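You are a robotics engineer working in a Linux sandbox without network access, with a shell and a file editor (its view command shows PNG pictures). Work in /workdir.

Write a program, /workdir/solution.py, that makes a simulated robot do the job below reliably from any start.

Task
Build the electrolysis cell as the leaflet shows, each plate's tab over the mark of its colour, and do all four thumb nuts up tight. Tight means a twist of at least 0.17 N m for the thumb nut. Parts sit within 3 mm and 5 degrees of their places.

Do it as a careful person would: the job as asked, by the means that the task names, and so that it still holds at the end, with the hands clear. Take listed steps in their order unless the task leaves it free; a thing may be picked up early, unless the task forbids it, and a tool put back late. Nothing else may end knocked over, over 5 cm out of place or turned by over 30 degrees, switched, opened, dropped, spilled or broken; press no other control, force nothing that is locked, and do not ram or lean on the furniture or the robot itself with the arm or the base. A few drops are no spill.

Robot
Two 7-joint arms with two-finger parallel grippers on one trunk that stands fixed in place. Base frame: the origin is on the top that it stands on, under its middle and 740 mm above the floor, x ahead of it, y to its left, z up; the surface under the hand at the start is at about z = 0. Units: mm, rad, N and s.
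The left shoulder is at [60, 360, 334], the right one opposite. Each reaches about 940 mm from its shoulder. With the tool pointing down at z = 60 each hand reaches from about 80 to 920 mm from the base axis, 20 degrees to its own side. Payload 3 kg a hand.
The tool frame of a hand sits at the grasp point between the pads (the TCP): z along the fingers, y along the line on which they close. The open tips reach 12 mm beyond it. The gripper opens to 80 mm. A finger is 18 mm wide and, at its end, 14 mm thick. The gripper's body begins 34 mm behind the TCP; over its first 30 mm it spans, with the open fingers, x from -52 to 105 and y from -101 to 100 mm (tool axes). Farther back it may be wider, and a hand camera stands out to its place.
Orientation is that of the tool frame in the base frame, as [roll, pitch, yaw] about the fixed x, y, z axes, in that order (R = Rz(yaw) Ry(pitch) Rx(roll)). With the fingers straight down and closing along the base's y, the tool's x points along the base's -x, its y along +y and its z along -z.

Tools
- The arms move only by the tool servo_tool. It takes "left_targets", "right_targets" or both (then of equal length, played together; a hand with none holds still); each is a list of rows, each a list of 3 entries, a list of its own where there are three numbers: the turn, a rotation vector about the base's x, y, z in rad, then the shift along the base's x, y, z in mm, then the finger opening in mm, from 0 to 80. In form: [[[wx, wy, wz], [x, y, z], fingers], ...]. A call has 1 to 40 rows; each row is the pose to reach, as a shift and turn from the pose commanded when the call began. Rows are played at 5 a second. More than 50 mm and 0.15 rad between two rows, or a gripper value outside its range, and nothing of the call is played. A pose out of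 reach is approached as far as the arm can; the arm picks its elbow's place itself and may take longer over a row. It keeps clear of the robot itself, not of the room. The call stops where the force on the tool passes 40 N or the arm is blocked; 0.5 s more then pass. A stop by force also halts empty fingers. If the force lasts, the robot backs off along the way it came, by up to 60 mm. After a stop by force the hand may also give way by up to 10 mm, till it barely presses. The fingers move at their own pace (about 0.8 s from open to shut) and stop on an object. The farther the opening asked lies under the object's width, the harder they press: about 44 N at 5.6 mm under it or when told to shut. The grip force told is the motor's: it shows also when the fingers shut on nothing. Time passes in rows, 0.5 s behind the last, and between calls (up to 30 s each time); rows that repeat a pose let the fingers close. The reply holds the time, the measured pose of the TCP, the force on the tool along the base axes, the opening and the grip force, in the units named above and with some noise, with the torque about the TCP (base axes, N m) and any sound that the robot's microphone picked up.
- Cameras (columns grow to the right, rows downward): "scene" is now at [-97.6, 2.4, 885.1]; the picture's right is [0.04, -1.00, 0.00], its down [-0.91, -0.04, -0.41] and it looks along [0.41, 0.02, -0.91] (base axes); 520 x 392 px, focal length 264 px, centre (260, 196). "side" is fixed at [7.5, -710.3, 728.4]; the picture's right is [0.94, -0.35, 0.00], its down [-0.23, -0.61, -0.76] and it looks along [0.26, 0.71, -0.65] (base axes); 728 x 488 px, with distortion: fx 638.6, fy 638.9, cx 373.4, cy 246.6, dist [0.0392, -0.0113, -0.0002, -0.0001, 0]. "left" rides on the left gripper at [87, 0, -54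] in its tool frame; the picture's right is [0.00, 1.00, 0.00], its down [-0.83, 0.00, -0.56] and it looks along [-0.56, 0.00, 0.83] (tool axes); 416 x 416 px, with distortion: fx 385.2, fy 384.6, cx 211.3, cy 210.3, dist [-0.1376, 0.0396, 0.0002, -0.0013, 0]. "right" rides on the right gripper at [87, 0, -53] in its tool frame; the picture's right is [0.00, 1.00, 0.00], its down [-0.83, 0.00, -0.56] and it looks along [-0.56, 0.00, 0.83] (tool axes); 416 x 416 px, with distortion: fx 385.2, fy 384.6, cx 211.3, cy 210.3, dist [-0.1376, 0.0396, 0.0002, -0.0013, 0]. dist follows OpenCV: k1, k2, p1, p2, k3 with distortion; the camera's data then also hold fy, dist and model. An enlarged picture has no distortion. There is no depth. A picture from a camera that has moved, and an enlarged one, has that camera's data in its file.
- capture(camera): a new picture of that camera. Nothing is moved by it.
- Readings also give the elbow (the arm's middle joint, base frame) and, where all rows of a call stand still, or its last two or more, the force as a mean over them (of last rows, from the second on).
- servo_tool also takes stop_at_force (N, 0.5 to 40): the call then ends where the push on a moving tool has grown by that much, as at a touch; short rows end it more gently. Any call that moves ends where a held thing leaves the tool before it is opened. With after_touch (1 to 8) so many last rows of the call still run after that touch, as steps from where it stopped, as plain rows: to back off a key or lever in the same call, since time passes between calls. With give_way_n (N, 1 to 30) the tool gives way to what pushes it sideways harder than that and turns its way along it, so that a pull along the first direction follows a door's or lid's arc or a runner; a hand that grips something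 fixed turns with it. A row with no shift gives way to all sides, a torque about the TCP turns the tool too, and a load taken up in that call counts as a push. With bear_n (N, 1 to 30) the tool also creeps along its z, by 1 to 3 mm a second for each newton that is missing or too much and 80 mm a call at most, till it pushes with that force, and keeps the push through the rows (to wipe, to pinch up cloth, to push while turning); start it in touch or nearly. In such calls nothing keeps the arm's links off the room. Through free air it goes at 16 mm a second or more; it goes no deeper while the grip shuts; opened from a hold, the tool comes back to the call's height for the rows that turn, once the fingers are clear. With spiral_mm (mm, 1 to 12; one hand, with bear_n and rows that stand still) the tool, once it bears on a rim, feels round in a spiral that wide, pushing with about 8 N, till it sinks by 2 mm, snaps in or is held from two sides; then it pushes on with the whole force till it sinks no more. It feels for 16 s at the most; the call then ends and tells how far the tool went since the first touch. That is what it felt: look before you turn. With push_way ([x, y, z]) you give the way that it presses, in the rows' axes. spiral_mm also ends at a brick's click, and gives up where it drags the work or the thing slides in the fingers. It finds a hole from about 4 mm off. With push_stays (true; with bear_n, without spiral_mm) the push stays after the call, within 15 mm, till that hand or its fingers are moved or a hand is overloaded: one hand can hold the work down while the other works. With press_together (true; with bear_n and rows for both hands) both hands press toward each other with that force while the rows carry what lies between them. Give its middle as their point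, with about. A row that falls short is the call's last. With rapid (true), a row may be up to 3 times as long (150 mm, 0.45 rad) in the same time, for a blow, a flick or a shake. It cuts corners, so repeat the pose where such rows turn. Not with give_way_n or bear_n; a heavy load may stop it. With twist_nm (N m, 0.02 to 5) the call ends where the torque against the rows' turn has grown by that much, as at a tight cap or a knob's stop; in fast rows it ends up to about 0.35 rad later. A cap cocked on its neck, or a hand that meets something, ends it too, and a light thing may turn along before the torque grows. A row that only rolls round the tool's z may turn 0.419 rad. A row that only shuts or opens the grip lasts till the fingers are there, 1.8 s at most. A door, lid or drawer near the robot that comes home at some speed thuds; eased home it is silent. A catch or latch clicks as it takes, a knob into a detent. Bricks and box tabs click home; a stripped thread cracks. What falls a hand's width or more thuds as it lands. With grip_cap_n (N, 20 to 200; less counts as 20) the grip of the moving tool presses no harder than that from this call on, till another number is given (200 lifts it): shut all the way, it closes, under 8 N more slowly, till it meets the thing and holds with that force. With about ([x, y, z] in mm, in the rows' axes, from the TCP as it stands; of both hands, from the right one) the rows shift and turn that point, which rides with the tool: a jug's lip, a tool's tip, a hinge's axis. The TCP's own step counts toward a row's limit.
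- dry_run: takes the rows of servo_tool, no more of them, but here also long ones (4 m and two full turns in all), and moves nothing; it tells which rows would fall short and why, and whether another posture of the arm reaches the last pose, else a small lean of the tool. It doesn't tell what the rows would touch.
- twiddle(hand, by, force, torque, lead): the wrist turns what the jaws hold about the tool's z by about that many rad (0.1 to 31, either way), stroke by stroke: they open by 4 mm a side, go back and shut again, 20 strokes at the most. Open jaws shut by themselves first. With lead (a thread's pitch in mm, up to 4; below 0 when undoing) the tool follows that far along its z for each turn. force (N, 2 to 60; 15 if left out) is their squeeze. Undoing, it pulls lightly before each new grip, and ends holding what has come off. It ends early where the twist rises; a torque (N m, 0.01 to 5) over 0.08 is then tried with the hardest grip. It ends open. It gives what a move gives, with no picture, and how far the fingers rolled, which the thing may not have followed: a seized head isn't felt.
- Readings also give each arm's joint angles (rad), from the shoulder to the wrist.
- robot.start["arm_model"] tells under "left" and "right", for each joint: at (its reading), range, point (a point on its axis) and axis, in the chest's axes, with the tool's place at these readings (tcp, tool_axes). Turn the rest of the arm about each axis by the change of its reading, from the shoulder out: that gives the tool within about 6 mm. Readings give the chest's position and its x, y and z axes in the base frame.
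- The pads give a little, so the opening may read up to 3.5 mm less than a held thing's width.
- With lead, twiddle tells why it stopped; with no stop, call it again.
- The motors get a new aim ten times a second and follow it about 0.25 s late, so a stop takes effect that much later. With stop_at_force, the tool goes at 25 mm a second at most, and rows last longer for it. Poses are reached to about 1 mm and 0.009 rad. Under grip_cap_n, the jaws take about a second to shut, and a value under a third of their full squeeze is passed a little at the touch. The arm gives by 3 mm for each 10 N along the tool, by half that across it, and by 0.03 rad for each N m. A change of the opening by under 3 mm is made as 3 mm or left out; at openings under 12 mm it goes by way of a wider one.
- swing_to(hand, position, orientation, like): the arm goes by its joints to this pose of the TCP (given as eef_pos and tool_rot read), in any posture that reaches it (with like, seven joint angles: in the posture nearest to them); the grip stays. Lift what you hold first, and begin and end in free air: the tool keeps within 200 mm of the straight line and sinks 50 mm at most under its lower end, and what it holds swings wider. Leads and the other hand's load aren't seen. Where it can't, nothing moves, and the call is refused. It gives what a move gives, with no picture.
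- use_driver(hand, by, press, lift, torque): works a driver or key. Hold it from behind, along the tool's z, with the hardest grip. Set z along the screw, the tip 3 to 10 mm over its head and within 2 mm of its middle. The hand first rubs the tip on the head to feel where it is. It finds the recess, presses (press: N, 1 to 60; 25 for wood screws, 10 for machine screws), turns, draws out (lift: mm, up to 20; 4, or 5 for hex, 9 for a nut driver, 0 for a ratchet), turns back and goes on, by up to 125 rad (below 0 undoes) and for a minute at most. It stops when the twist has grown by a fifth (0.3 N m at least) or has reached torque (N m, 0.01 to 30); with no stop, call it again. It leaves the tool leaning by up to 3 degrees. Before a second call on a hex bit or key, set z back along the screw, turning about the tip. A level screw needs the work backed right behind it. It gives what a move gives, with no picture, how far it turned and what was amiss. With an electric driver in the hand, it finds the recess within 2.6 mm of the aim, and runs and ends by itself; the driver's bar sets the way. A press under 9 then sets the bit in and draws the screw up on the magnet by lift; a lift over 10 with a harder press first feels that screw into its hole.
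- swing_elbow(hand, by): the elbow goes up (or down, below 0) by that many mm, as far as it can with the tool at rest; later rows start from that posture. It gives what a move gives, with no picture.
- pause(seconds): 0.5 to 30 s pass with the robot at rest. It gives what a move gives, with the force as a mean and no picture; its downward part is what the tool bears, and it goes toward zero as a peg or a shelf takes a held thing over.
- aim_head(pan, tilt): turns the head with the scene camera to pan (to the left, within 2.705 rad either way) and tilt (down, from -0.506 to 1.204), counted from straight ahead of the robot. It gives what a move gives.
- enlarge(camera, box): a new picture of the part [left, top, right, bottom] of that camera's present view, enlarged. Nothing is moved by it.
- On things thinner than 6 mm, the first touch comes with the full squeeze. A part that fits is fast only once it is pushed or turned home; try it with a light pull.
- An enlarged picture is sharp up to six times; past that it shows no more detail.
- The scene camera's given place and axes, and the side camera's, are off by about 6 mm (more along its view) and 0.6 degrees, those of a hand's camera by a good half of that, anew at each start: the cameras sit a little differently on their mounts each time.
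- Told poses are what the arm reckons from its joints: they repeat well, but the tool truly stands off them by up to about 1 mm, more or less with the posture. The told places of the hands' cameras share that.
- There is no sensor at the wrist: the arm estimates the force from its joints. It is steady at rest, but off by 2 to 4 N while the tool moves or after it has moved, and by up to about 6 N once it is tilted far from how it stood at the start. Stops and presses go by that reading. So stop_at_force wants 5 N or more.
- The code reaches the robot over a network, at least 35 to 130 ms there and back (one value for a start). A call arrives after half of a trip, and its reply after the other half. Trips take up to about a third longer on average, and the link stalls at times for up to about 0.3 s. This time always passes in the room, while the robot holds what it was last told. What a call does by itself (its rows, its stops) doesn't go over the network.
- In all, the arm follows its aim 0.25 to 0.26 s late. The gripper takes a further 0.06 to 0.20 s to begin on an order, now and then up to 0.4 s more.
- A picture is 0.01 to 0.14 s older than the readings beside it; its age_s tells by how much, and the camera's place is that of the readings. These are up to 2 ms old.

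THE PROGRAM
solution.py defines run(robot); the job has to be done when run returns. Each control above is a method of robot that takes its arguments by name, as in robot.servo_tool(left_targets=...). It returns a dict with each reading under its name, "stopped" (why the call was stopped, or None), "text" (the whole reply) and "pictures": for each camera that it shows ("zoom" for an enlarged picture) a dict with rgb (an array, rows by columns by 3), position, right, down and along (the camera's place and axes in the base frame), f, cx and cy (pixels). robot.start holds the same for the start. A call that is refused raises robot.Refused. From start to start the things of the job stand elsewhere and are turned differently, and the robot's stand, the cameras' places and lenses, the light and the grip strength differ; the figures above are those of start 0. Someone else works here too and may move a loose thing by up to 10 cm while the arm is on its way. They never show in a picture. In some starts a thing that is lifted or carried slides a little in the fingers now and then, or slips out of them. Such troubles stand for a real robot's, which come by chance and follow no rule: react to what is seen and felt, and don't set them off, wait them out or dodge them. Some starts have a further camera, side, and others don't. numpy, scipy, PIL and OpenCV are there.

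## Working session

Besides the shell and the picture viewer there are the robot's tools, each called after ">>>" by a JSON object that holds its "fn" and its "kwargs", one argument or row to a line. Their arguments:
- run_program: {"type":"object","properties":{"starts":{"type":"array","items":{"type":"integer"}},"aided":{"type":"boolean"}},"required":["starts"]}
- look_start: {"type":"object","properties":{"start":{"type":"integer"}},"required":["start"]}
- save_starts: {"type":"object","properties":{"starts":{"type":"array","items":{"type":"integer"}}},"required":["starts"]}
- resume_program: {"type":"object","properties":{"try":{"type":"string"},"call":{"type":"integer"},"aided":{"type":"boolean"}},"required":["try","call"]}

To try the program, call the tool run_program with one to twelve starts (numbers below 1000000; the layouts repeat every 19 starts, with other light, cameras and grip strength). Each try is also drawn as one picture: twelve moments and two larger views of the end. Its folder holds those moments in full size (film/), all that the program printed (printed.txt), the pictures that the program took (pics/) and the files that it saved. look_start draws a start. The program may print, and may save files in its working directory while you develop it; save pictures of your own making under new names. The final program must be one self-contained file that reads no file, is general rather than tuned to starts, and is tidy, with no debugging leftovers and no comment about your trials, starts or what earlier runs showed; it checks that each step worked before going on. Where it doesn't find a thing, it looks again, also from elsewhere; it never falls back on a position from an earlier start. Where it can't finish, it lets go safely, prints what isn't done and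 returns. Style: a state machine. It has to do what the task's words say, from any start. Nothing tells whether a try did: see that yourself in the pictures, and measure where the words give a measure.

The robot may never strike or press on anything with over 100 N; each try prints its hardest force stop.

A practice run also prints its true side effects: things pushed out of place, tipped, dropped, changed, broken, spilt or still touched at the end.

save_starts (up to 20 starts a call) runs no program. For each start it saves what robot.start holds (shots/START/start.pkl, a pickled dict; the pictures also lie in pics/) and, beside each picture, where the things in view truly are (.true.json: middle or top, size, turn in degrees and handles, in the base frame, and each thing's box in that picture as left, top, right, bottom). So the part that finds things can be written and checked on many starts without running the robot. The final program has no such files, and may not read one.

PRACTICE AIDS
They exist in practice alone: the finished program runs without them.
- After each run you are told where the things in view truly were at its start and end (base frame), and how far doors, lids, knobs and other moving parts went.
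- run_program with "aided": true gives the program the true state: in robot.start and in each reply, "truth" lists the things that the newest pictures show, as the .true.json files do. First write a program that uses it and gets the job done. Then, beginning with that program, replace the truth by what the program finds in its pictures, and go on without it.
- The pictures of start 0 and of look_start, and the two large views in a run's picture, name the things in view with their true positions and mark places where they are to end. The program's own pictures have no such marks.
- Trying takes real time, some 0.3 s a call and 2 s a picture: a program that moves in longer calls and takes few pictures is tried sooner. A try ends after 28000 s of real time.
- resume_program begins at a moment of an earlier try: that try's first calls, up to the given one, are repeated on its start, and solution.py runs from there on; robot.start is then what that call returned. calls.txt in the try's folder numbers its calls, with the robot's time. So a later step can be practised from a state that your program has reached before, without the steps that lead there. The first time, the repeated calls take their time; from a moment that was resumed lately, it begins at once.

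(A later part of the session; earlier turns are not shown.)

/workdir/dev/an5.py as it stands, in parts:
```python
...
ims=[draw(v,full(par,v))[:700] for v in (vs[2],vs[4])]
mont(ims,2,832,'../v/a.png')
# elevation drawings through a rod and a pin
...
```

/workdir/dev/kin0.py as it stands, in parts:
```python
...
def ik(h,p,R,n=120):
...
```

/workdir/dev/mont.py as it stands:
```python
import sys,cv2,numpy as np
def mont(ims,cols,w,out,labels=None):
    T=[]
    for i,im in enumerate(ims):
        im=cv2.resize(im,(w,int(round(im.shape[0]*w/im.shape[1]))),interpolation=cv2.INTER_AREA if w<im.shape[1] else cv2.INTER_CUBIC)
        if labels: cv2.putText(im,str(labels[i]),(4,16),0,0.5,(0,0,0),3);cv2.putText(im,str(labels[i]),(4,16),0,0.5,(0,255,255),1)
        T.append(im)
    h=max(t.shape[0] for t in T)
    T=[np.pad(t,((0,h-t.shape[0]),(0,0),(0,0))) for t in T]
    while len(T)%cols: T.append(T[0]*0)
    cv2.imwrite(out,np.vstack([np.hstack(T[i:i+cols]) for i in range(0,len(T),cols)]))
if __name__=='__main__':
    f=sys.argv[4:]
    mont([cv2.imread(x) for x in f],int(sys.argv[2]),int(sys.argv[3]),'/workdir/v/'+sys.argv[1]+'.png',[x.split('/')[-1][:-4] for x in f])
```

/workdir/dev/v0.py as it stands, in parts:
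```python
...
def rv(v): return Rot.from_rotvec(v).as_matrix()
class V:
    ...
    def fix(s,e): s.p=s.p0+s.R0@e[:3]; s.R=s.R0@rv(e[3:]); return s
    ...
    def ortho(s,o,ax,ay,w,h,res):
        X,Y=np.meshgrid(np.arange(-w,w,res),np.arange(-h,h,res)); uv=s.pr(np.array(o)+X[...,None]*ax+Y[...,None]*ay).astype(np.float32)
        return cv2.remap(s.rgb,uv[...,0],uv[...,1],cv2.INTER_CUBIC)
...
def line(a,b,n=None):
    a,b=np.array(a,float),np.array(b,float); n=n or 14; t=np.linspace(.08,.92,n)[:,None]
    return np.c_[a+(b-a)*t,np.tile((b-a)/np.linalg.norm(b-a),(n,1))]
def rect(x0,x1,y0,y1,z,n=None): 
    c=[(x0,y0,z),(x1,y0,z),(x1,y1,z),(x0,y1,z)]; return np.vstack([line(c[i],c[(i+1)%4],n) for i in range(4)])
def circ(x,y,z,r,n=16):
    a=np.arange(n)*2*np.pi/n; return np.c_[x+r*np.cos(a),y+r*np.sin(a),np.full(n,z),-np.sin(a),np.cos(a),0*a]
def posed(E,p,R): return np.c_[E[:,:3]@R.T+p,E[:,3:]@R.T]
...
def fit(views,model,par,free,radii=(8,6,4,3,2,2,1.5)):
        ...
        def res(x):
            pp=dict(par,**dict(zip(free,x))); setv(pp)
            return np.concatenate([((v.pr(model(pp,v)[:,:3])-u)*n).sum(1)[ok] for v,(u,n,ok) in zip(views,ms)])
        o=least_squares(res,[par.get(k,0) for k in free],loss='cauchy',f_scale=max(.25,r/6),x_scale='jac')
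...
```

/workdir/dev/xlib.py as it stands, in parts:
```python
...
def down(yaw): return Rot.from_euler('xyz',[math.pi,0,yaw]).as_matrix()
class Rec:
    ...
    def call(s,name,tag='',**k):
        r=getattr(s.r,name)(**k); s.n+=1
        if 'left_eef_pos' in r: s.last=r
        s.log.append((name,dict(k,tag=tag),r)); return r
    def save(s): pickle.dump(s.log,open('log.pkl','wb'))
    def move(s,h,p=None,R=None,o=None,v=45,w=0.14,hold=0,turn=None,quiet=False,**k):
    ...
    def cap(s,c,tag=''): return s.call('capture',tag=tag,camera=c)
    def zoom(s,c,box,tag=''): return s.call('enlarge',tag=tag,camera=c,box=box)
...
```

View /workdir/v/b.png

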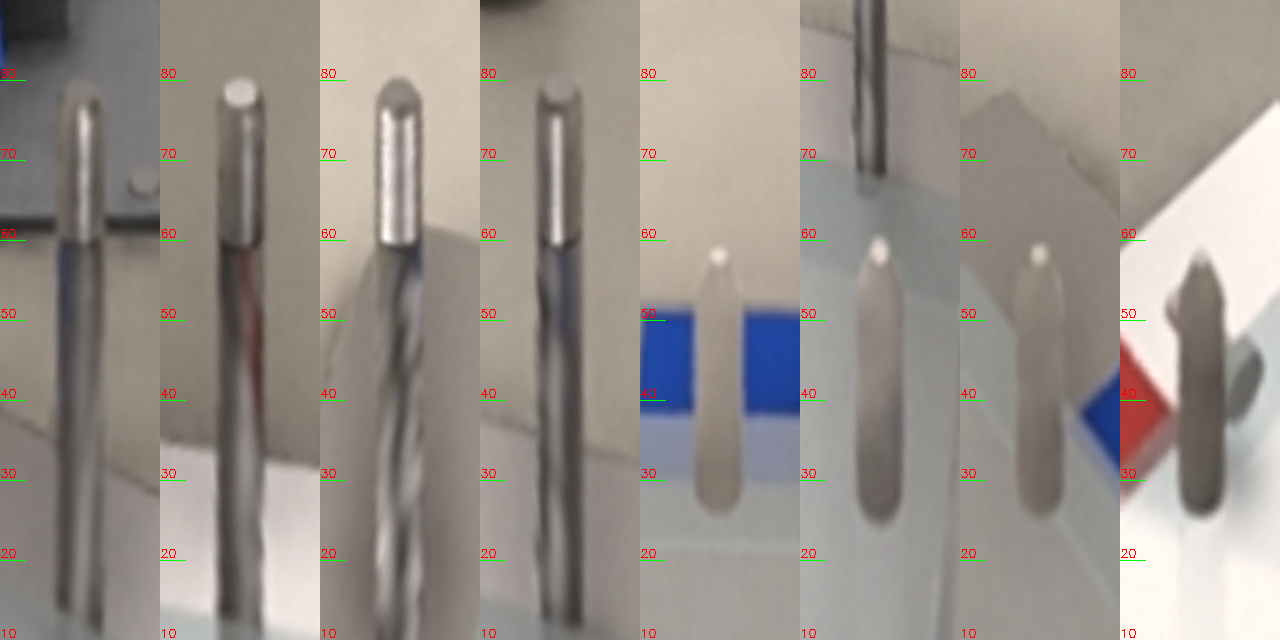

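```bash
cd /workdir/dev; cat > e4.py <<'EOF'
def run(robot):
    x=Rec(robot)
    def swing(h,p,R):
        q=ik(h,np.array(p,float),R); c=np.abs(q-x.last[h+'_joint angles']).sum(1)+2*abs(q[:,2])
        r=x.call('swing_to',hand=h,position=list(map(float,p)),orientation=Rot.from_matrix(R).as_euler('xyz').tolist(),like=q[c.argmin()].tolist())
        x.cmd[h]=(np.array(p,float),R); print(h,np.round(r[h+'_joint angles'],2),q[c.argmin()].round(2))
    S=robot.start['pictures']['scene']
    def zoomat(p,half,tag):
        d=np.array(p)-S['position']; u=S['cx']+S['f']*d@S['right']/(d@S['along']); v=S['cy']+S['f']*d@S['down']/(d@S['along'])
        x.zoom('scene',[int(u-half*1.33),int(v-half),int(u+half*1.33),int(v+half)],tag)
    def look(h,t,yaw,dist,tag,tilt=0):
        R=down(yaw)@Rot.from_rotvec([0,tilt,0]).as_matrix(); c=np.array([87,0,-53.5])+dist*np.array([-.562,0,.827])
        swing(h,np.array(t)-R@c,R); x.cap(h,tag)
    try:
        x.move('left',[450,300,380]); x.move('right',[450,-450,350])
        p=np.array([330,40,520.]); d=p-S['position']; d/=np.linalg.norm(d)
        y=np.cross(d,[0,0,1]); y/=np.linalg.norm(y); R=np.c_[d,y,np.cross(d,y)]
        print(R.round(2))
        for RR in (R@Rot.from_rotvec([0,0,np.pi]).as_matrix(),R@Rot.from_rotvec([0,0,np.pi-1.0]).as_matrix()):
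            swing('left',p,RR); x.move('left',o=56,hold=2); zoomat(p,33,'finger')
        x.move('left',o=80,hold=2)
        swing('left',[400,200,300],down(np.pi))
        for yaw in (np.pi,np.pi+1,np.pi-1): look('left',[238,20,30],yaw,230,'base')
        look('left',[330,210,20],np.pi/2,240,'plates'); look('left',[350,210,20],np.pi,240,'plates',-.3);look('left',[330,210,20],-np.pi/2,240,'plates')
        look('left',[345,342,20],np.pi,240,'mem',-.3); look('left',[261,337,20],0,240,'gas',-.3); look('left',[459,220,20],np.pi,200,'gas');look('left',[459,220,20],np.pi/2,200,'gas')
        look('left',[350,270,4],np.pi,480,'tray',-.3)
        swing('left',[350,600,350],down(np.pi+.7))
        for yaw in (np.pi,np.pi+1,np.pi-1): look('right',[238,20,30],yaw,230,'base')
        look('right',[420,-260,20],np.pi,240,'bars',-.2);look('right',[420,-260,20],np.pi+1.5,240,'bars');look('right',[420,-260,4],np.pi,350,'tray2',-.3)
        look('right',[141,-165,9],0,300,'block',.2)
        look('right',[0,0,50],0.6,380,'post',.3); look('right',[0,0,50],-.1,380,'post',.3)
    finally: x.save()
EOF
cat xlib.py kin0.py e4.py > ../solution.py
```

```text
(no output)
```

>>> {"fn": "run_program", "kwargs": {
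  "starts": [0]
}}

```text
start 0: the program crashed; ended at 58 s after 30 calls; force stops 0; side effects: none; picture: runs/006_start0/film.png
truly, at the start (base frame, mm): cell base middle [238.0, 20.0, 40.0], turned 27.0 degrees; cell gasket middle [261.0, 337.0, 20.0], turned -95.0 degrees; anode plate middle [373.0, 211.0, 20.0], turned -86.0 degrees; membrane frame middle [345.0, 342.0, 20.0], turned -100.0 degrees; cathode plate middle [274.0, 203.0, 20.0], turned -99.0 degrees; cell gasket middle [459.0, 220.0, 14.0], turned -96.0 degrees; top cell block middle [141.0, -165.0, 9.0], turned 157.0 degrees; clamp bar middle [423.0, -236.0, 17.0], turned -85.0 degrees; clamp bar middle [388.0, -291.0, 18.0], turned -89.0 degrees; thumb nut middle [289.0, -126.0, 8.0], turned -18.0 degrees; thumb nut middle [592.0, -280.0, 8.0], turned 4.0 degrees; thumb nut middle [468.0, -192.0, 12.0], turned 135.0 degrees; thumb nut middle [415.0, -329.0, 12.0], turned 168.0 degrees; leaflet middle [634.0, -1.0, 133.0], turned -89.0 degrees
truly, at the end (base frame, mm): cell base middle [238.0, 20.0, 40.0], turned 27.0 degrees; cell gasket middle [261.0, 337.0, 20.0], turned -95.0 degrees; anode plate middle [373.0, 211.0, 20.0], turned -86.0 degrees; membrane frame middle [345.0, 342.0, 20.0], turned -100.0 degrees; cathode plate middle [274.0, 203.0, 20.0], turned -99.0 degrees; cell gasket middle [459.0, 220.0, 14.0], turned -96.0 degrees; top cell block middle [141.0, -165.0, 9.0], turned 157.0 degrees; clamp bar middle [423.0, -236.0, 17.0], turned -85.0 degrees; clamp bar middle [388.0, -291.0, 18.0], turned -89.0 degrees; thumb nut middle [289.0, -126.0, 8.0], turned -18.0 degrees; thumb nut middle [592.0, -280.0, 8.0], turned 4.0 degrees; thumb nut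 middle [468.0, -192.0, 12.0], turned 135.0 degrees; thumb nut middle [415.0, -329.0, 12.0], turned 168.0 degrees; leaflet middle [634.0, -1.0, 133.0], turned -89.0 degrees
-0.76]]
left [ 0.3  -0.13  0.28  1.75  0.51  2.05  0.78] [ 0.28 -0.13  0.31  1.75  0.51  2.05  0.78]
4 left to [330.  40. 520.] err [0.4 0.7 0.3] [1. 2. 2.] F [1.3, -0.8, 1.3] w 55.9 0.0  [ 0.3  -0.13  0.28  1.75  0.51  2.05  0.78]
left [ 0.37 -0.13  0.22  1.76  0.5   2.05  1.79] [ 0.39 -0.13  0.21  1.75  0.5   2.05  1.79]
7 left to [330.  40. 520.] err [-0.1  0.5  0.1] [-2. -3.  2.] F [1.1, -0.3, 0.1] w 55.9 0.1  [ 0.37 -0.13  0.22  1.76  0.5   2.05  1.78]
9 left to [330.  40. 520.] err [-0.1  0.5  0.1] [-2. -3.  2.] F [1.1, -0.3, 0.1] w 80.0 0.1  [ 0.37 -0.13  0.22  1.76  0.5   2.05  1.78]
left [ 0.44 -0.5  -0.    2.66  0.    0.98  0.44] [ 0.44 -0.5  -0.    2.65 -0.    0.98  0.44]
left [ 1.07 -0.23  0.13  2.83  0.05  0.54  1.15] [ 1.11 -0.23  0.09  2.83  0.04  0.54  1.16]
left [ 0.6  -0.14  0.6   2.7   0.15  0.56  2.07] [ 0.6  -0.13  0.6   2.7   0.14  0.56  2.08]
left [ 0.89 -0.31  0.24  2.9   0.14  0.55  0.  ] [ 0.9  -0.31  0.23  2.9   0.13  0.55  0.01]
left [ 0.89 -0.57 -0.71  3.03 -0.61  0.66 -0.8 ] [ 0.87 -0.57 -0.69  3.03 -0.6   0.66 -0.81]
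left [ 1.13 -0.14 -0.    2.9   2.29 -0.37 -1.21] [ 1.11 -0.14  0.01  2.89  2.31 -0.37 -1.24]
left [ 0.37 -0.33  0.3   2.92  0.2   0.54  2.06] [ 0.38 -0.33  0.3   2.92  0.18  0.54  2.08]
left [ 0.33 -0.4   0.04  3.03  2.76 -0.24 -2.41] [ 0.33 -0.4   0.04  3.03  2.75 -0.24 -2.4 ]
left [ 0.16 -0.24 -0.1   2.86 -0.    0.82 -3.07] [ 0.16 -0.24 -0.1   2.86 -0.    0.82 -3.07]
left [ 0.05 -0.03  0.31  2.73  0.02  0.44  0.34] [ 0.07 -0.03  0.3   2.73  0.02  0.44  0.34]
left [ 0.03  0.01  0.25  2.68  0.    0.45 -1.3 ] [ 0.25  0.01  0.03  2.68 -0.    0.45 -1.29]
Traceback (most recent call last):
  File "solution.py", line 100, in run
    look('left',[350,270,4],np.pi,480,'tray',-.3)
    ~~~~^^^^^^^^^^^^^^^^^^^^^^^^^^^^^^^^^^^^^^^^^
  File "solution.py", line 87, in look
    swing(h,np.array(t)-R@c,R); x.cap(h,tag)
    ~~~~~^^^^^^^^^^^^^^^^^^^^^
  File "solution.py", line 79, in swing
    r=x.call('swing_to',hand=h,position=list(map(float,p)),orientation=Rot.from_matrix(R).as_euler('xyz').tolist(),like=q[c.argmin()].tolist())
                                                                                                                          ~~~~~~~~^^
ValueError: attempt to get argmin of an empty sequence
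```

```bash
cd /workdir/runs/006_start0/pics; python3 /workdir/dev/mont.py a 2 780 *zoom.png; python3 /workdir/dev/mont.py b 4 416 $(ls *left.png | tail -8)
```

```text
(no output)
```

View /workdir/v/a.png

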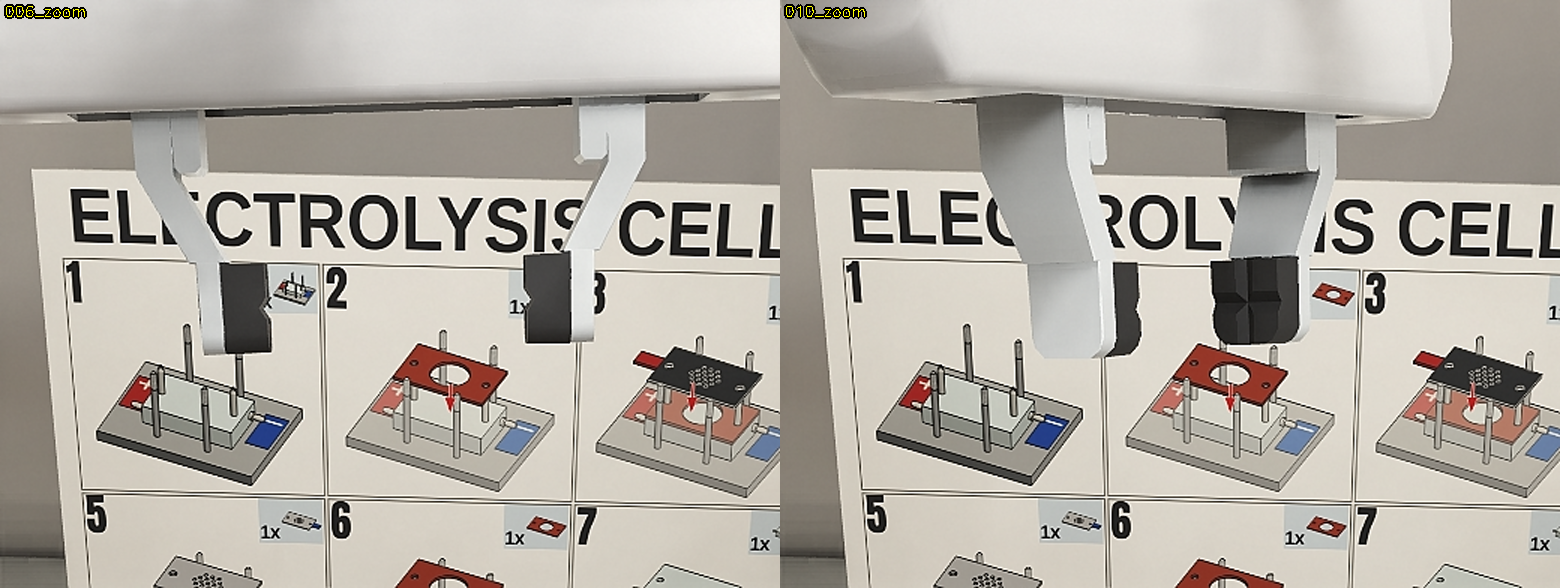

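View /workdir/v/b.png

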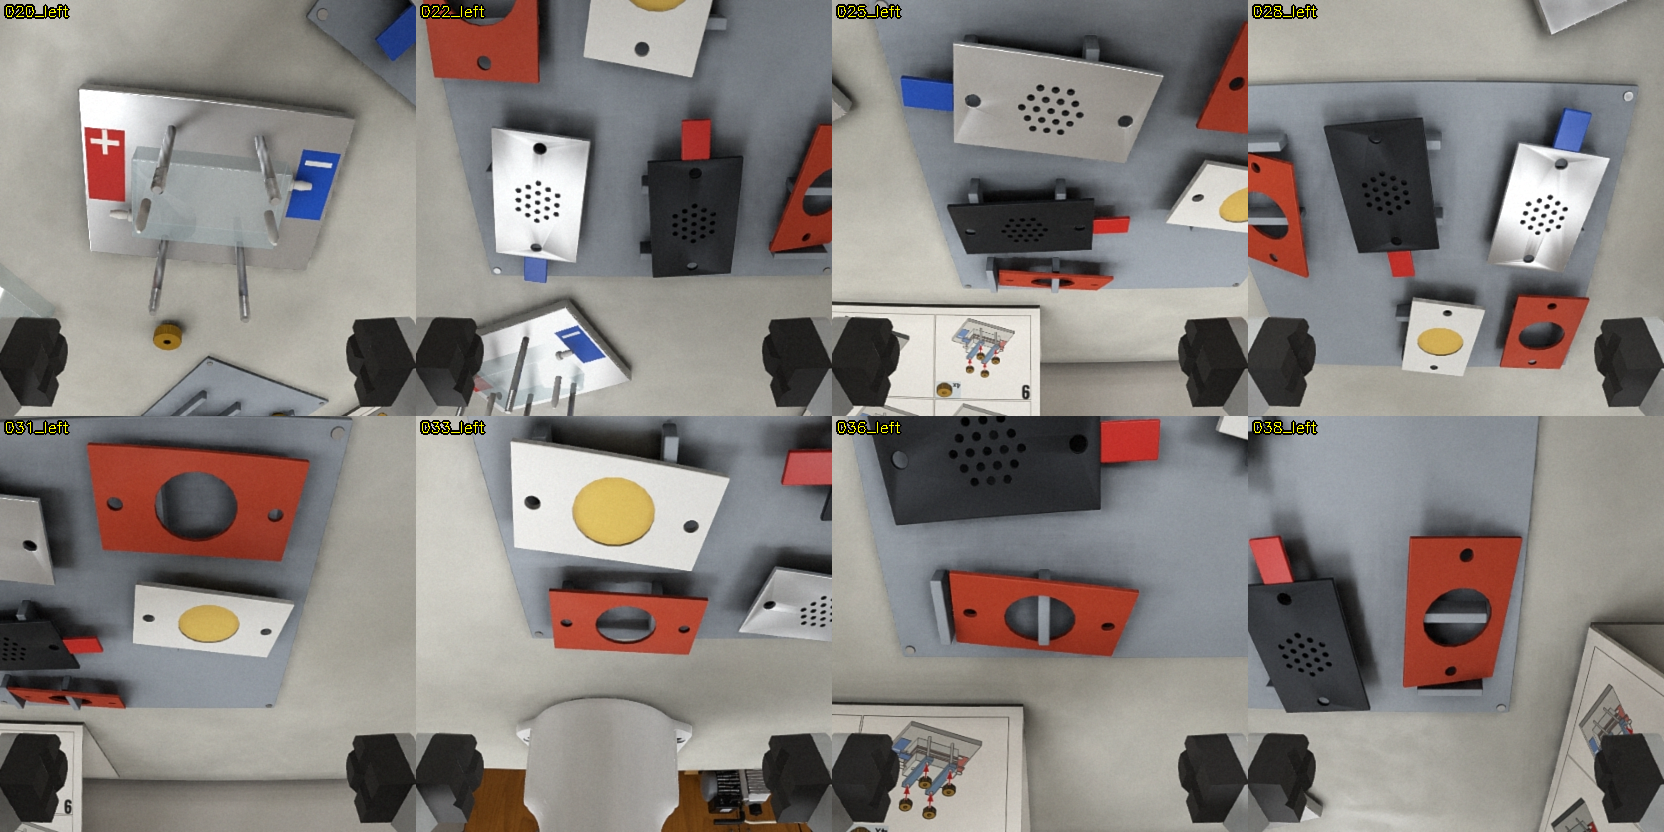

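```bash
cd /workdir/dev; cat > an6.py <<'EOF'
from v0 import *; import pickle; from mont import mont
L=pickle.load(open('../runs/006_start0/log.pkl','rb'))
A=[(k['tag'],V(r['pictures']['left'])) for n,k,r in L if n=='capture']
vs=[v for t,v in A if t=='base']
def marks(p,v):
    E=np.vstack([rect(-76.85,-53.15,-12.85,36.85,12.2),rect(53.15,76.85,-12.85,36.85,12.2)])
    return posed(E,[p['x'],p['y'],0],rv([0,0,p['yaw']]))
par=dict(x=238,y=20.5,yaw=.47); E6=['e%d'%i for i in range(6)]
par=fit(vs,marks,par,['x','y','yaw','e0','e1','e2'],(14,12,10,8,6,4))
par=fit(vs,marks,par,['x','y','yaw']+E6,(4,3,2,2))
e=np.array([par[k] for k in E6])
for t,v in A: v.fix(e)
W=[v for t,v in A if t!='base']
ee={k:par[k] for k in E6}
def sheet(p,v):
    E=[rect(-p['a'],p['a'],-p['b'],p['b'],0),circ(p['hx'],0,0,p['hr']),circ(-p['hx'],0,0,p['hr'])]
    if 'cr' in p: E.append(circ(0,0,0,p['cr'],30))
    if 't0' in p: E+= [line([p['s']*48,p['t0'],0],[p['s']*68,p['t0'],0]),line([p['s']*48,p['t1'],0],[p['s']*68,p['t1'],0]),line([p['s']*p['tl'],p['t0'],0],[p['s']*p['tl'],p['t1'],0])]
    return posed(np.vstack(E),[p['x'],p['y'],p['z']],rv([0,0,p['yaw']]))
out=[]
for name,c,yaw,ex,ws in (('cath',(274,203,21),-99,dict(s=1,t0=-9,t1=9,tl=70),W[:3]),('an',(373,211,21),-86,dict(s=-1,t0=-9,t1=9,tl=70),W[:3]),('mem',(345,342,22),-100,dict(cr=19),[W[2],W[3],W[4]]),('gas',(261,337,21),-95,dict(cr=19),[W[2],W[3],W[4]])):
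    p=dict(ee,x=c[0],y=c[1],z=c[2],yaw=np.radians(yaw),a=46,b=28,hx=37,hr=3.5,**ex)
    p=fit(ws,sheet,p,['x','y','yaw'],(6,4))
    p=fit(ws,sheet,p,['x','y','z','yaw','a','b','hx','hr']+[k for k in ex if k!='s'],(4,3,2,2))
    R=rv([0,0,p['yaw']]); out.append(ws[0 if 's' in ex else 2 if name=='gas' else 1].ortho([p['x'],p['y'],p['z']],R[:,0],-R[:,1],75,35,.2)[:,:,::-1])
def grid(im,x0,y0,res):
    im=im.copy()
    for i in range(0,im.shape[1],int(50/res)): cv2.line(im,(i,0),(i,12),(0,0,255)); cv2.putText(im,'%d'%(y0-i*res),(i+2,22),0,.4,(0,0,255))
    for i in range(0,im.shape[0],int(50/res)): cv2.line(im,(0,i),(12,i),(0,0,255)); cv2.putText(im,'%d'%(x0-i*res),(14,i+4),0,.4,(0,0,255))
    return im
mont(out,2,750,'../v/a.png')
EOF
python3 an6.py; python3 - <<'EOF'
import pickle,glob,json,numpy as np
for s in range(19):
    d=pickle.load(open(f'/workdir/shots/{s}/start.pkl','rb')); P=d['pictures']
    print(s,P['scene']['f'],P['scene']['rgb'].shape[:2],P['left']['f'],P['left']['cx'],P['right']['f'],P['left'].get('dist',[0])[0],'dist' in P['scene'],end=' | ')
EOF
```

```text
rms 0.1980464292805091 331 {'x': 237.96, 'y': 20.12, 'yaw': 0.4613, 'e0': 1.16, 'e1': 0.85, 'e2': -0.34}
rms 0.13395576338249307 322 {'x': 238.0, 'y': 19.9, 'yaw': 0.8835, 'e0': -50.95, 'e1': 9.34, 'e2': 5.48, 'e3': -0.0013, 'e4': 0.234, 'e5': -0.3505}
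rms 2.434387597305446 129 {'x': 274.4, 'y': 202.99, 'yaw': -1.7155}
rms 0.6121332513633683 92 {'x': 274.67, 'y': 203.08, 'z': 21.06, 'yaw': -1.7116, 'a': 46.37, 'b': 27.79, 'hx': 35.1, 'hr': 2.3, 't0': -8.88, 't1': 8.93, 'tl': 69.95}
rms 2.158822381480691 142 {'x': 370.93, 'y': 210.62, 'yaw': -1.549}
rms 0.8639578814681104 92 {'x': 370.67, 'y': 211.62, 'z': 20.67, 'yaw': -1.5192, 'a': 46.36, 'b': 28.35, 'hx': 36.89, 'hr': 4.64, 't0': -6.5, 't1': 11.7, 'tl': 68.58}
rms 2.2613548405345005 110 {'x': 343.13, 'y': 342.28, 'yaw': -1.7482}
rms 0.5397678232837546 77 {'x': 342.4, 'y': 341.89, 'z': 22.61, 'yaw': -1.7435, 'a': 45.73, 'b': 28.54, 'hx': 37.97, 'hr': 3.24, 'cr': 20.3}
rms 2.515895670140932 131 {'x': 263.48, 'y': 336.27, 'yaw': -1.7324}
rms 0.9265869884626597 101 {'x': 263.81, 'y': 335.92, 'z': 22.23, 'yaw': -1.7774, 'a': 45.65, 'b': 29.04, 'hx': 37.77, 'hr': 3.87, 'cr': 18.18}
0 264.4 (392, 520) 385.2 211.3 385.2 -0.1376 False | 1 235.1 (392, 520) 385.2 211.3 385.2 -0.1376 False | 2 236.2 (392, 520) 385.2 211.3 385.2 -0.1376 False | 3 196.2 (392, 520) 385.2 211.3 385.2 -0.1376 False | 4 194.3 (392, 520) 385.2 211.3 385.2 -0.1376 False | 5 210.0 (392, 520) 385.2 211.3 385.2 -0.1376 False | 6 216.5 (392, 520) 385.2 211.3 385.2 -0.1376 False | 7 244.6 (392, 520) 385.2 211.3 385.2 -0.1376 False | 8 255.6 (392, 520) 385.2 211.3 385.2 -0.1376 False | 9 204.5 (392, 520) 385.2 211.3 385.2 -0.1376 False | 10 242.7 (392, 520) 385.2 211.3 385.2 -0.1376 False | 11 263.5 (392, 520) 385.2 211.3 385.2 -0.1376 False | 12 254.6 (392, 520) 385.2 211.3 385.2 -0.1376 False | 13 259.2 (392, 520) 385.2 211.3 385.2 -0.1376 False | 14 240.9 (392, 520) 385.2 211.3 385.2 -0.1376 False | 15 202.2 (392, 520) 385.2 211.3 385.2 -0.1376 False | 16 208.9 (392, 520) 385.2 211.3 385.2 -0.1376 False |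 17 196.6 (392, 520) 385.2 211.3 385.2 -0.1376 False | 18 218.6 (392, 520) 385.2 211.3 385.2 -0.1376 False | 
```

View /workdir/v/a.png

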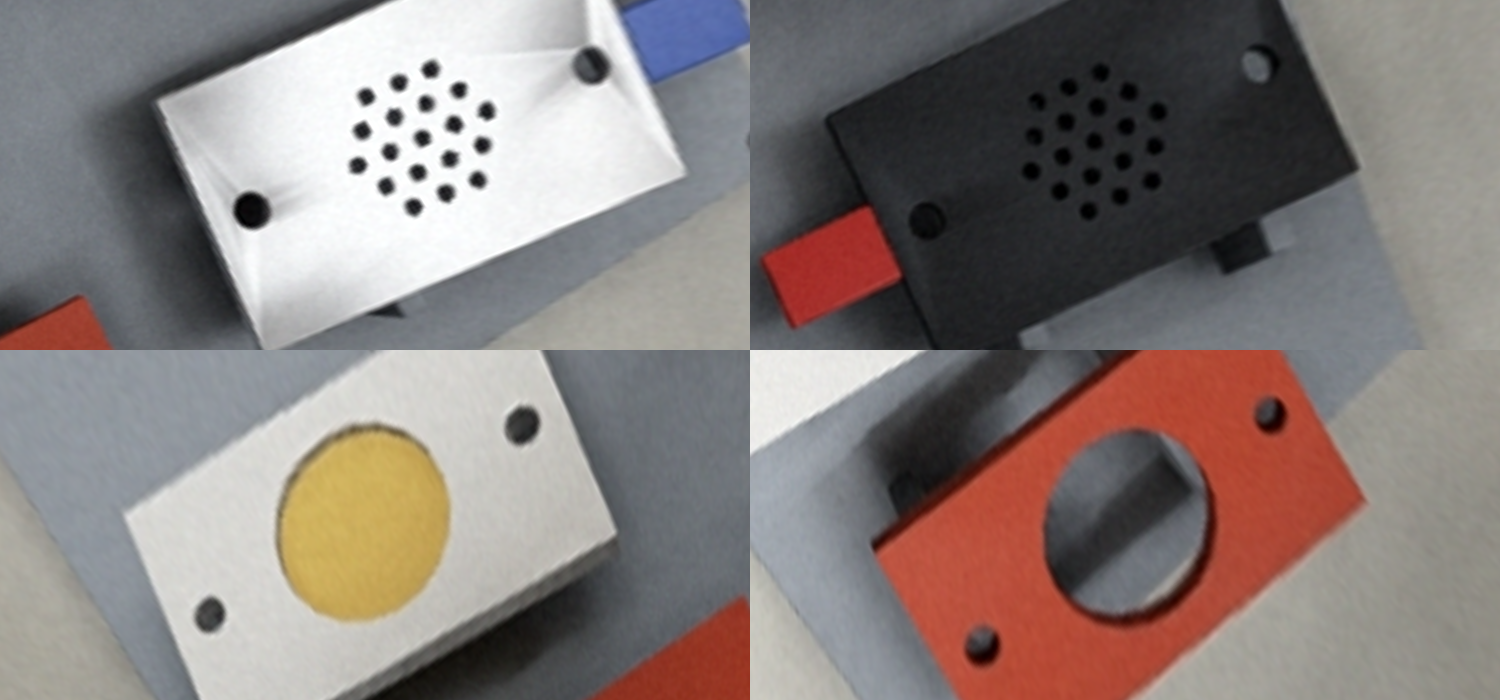

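```bash
cd /workdir/dev; python3 - <<'EOF'
s=open('v0.py').read()
s=s.replace("for v,(u,n,ok) in zip(views,ms)])","for v,(u,n,ok) in zip(views,ms)]+[[pp.get('e%d'%i,0)/(30 if i<3 else .02) for i in range(6)]]*20)")
open('v0.py','w').write(s)
s=open('an6.py').read()
s=s.replace("par=fit(vs,marks,par,['x','y','yaw']+E6,(4,3,2,2))","par=fit(vs,marks,par,['x','y','yaw']+E6,(4,3,2,2))")
open('an6.py','w').write(s)
EOF
cat >> an6.py <<'EOF'
S=pickle.load(open('../shots/0/start.pkl','rb'))
import json
def load(n):
    j=json.load(open(n+'.json')); j['rgb']=cv2.imread(n+'.png')[:,:,::-1].copy(); return V(j)
a=load('../runs/002_start0/pics/007_zoom'); b=load('../runs/002_start0/pics/008_zoom')
T=[grid(a.ortho([360,280,4],np.array([0,-1,0]),np.array([-1,0,0]),200,200,.5)[:,:,::-1],560,480,.5),grid(b.ortho([400,-250,4],np.array([0,-1,0]),np.array([-1,0,0]),150,200,.5)[:,:,::-1],600,-100,.5)]
cv2.imwrite('../v/b.png',np.hstack(T))
EOF
python3 an6.py
```

```text
rms 0.1281930899725116 451 {'x': 237.95, 'y': 20.12, 'yaw': 0.4613, 'e0': 1.16, 'e1': 0.84, 'e2': -0.34}
rms 0.09312190306861173 444 {'x': 237.95, 'y': 20.1, 'yaw': 0.4612, 'e0': 1.22, 'e1': 0.89, 'e2': -0.39, 'e3': 0.0002, 'e4': -0.0002, 'e5': -0.0003}
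rms 0.3355788904864281 311 {'x': 273.59, 'y': 202.94, 'yaw': -1.734}
rms 0.12427442059490248 309 {'x': 273.58, 'y': 202.92, 'z': 21.16, 'yaw': -1.7315, 'a': 46.21, 'b': 27.76, 'hx': 36.65, 'hr': 3.63, 't0': -7.85, 't1': 7.58, 'tl': 71.86}
rms 0.20704503693198634 300 {'x': 372.85, 'y': 211.46, 'yaw': -1.5056}
rms 0.09038462115972774 307 {'x': 372.8, 'y': 211.52, 'z': 20.85, 'yaw': -1.4999, 'a': 46.51, 'b': 27.99, 'hx': 41.39, 'hr': 8.6, 't0': -7.99, 't1': 7.86, 'tl': 69.99}
rms 0.3664083065729824 474 {'x': 344.45, 'y': 342.68, 'yaw': -1.7515}
rms 0.32819753110511707 474 {'x': 344.47, 'y': 342.66, 'z': 22.11, 'yaw': -1.7512, 'a': 45.86, 'b': 27.88, 'hx': 36.92, 'hr': 3.51, 'cr': 18.94}
rms 0.30598044985755735 474 {'x': 260.89, 'y': 337.36, 'yaw': -1.6564}
rms 0.19604604214120672 473 {'x': 260.84, 'y': 337.39, 'z': 21.1, 'yaw': -1.6563, 'a': 45.89, 'b': 27.89, 'hx': 36.95, 'hr': 3.62, 'cr': 18.9}
```

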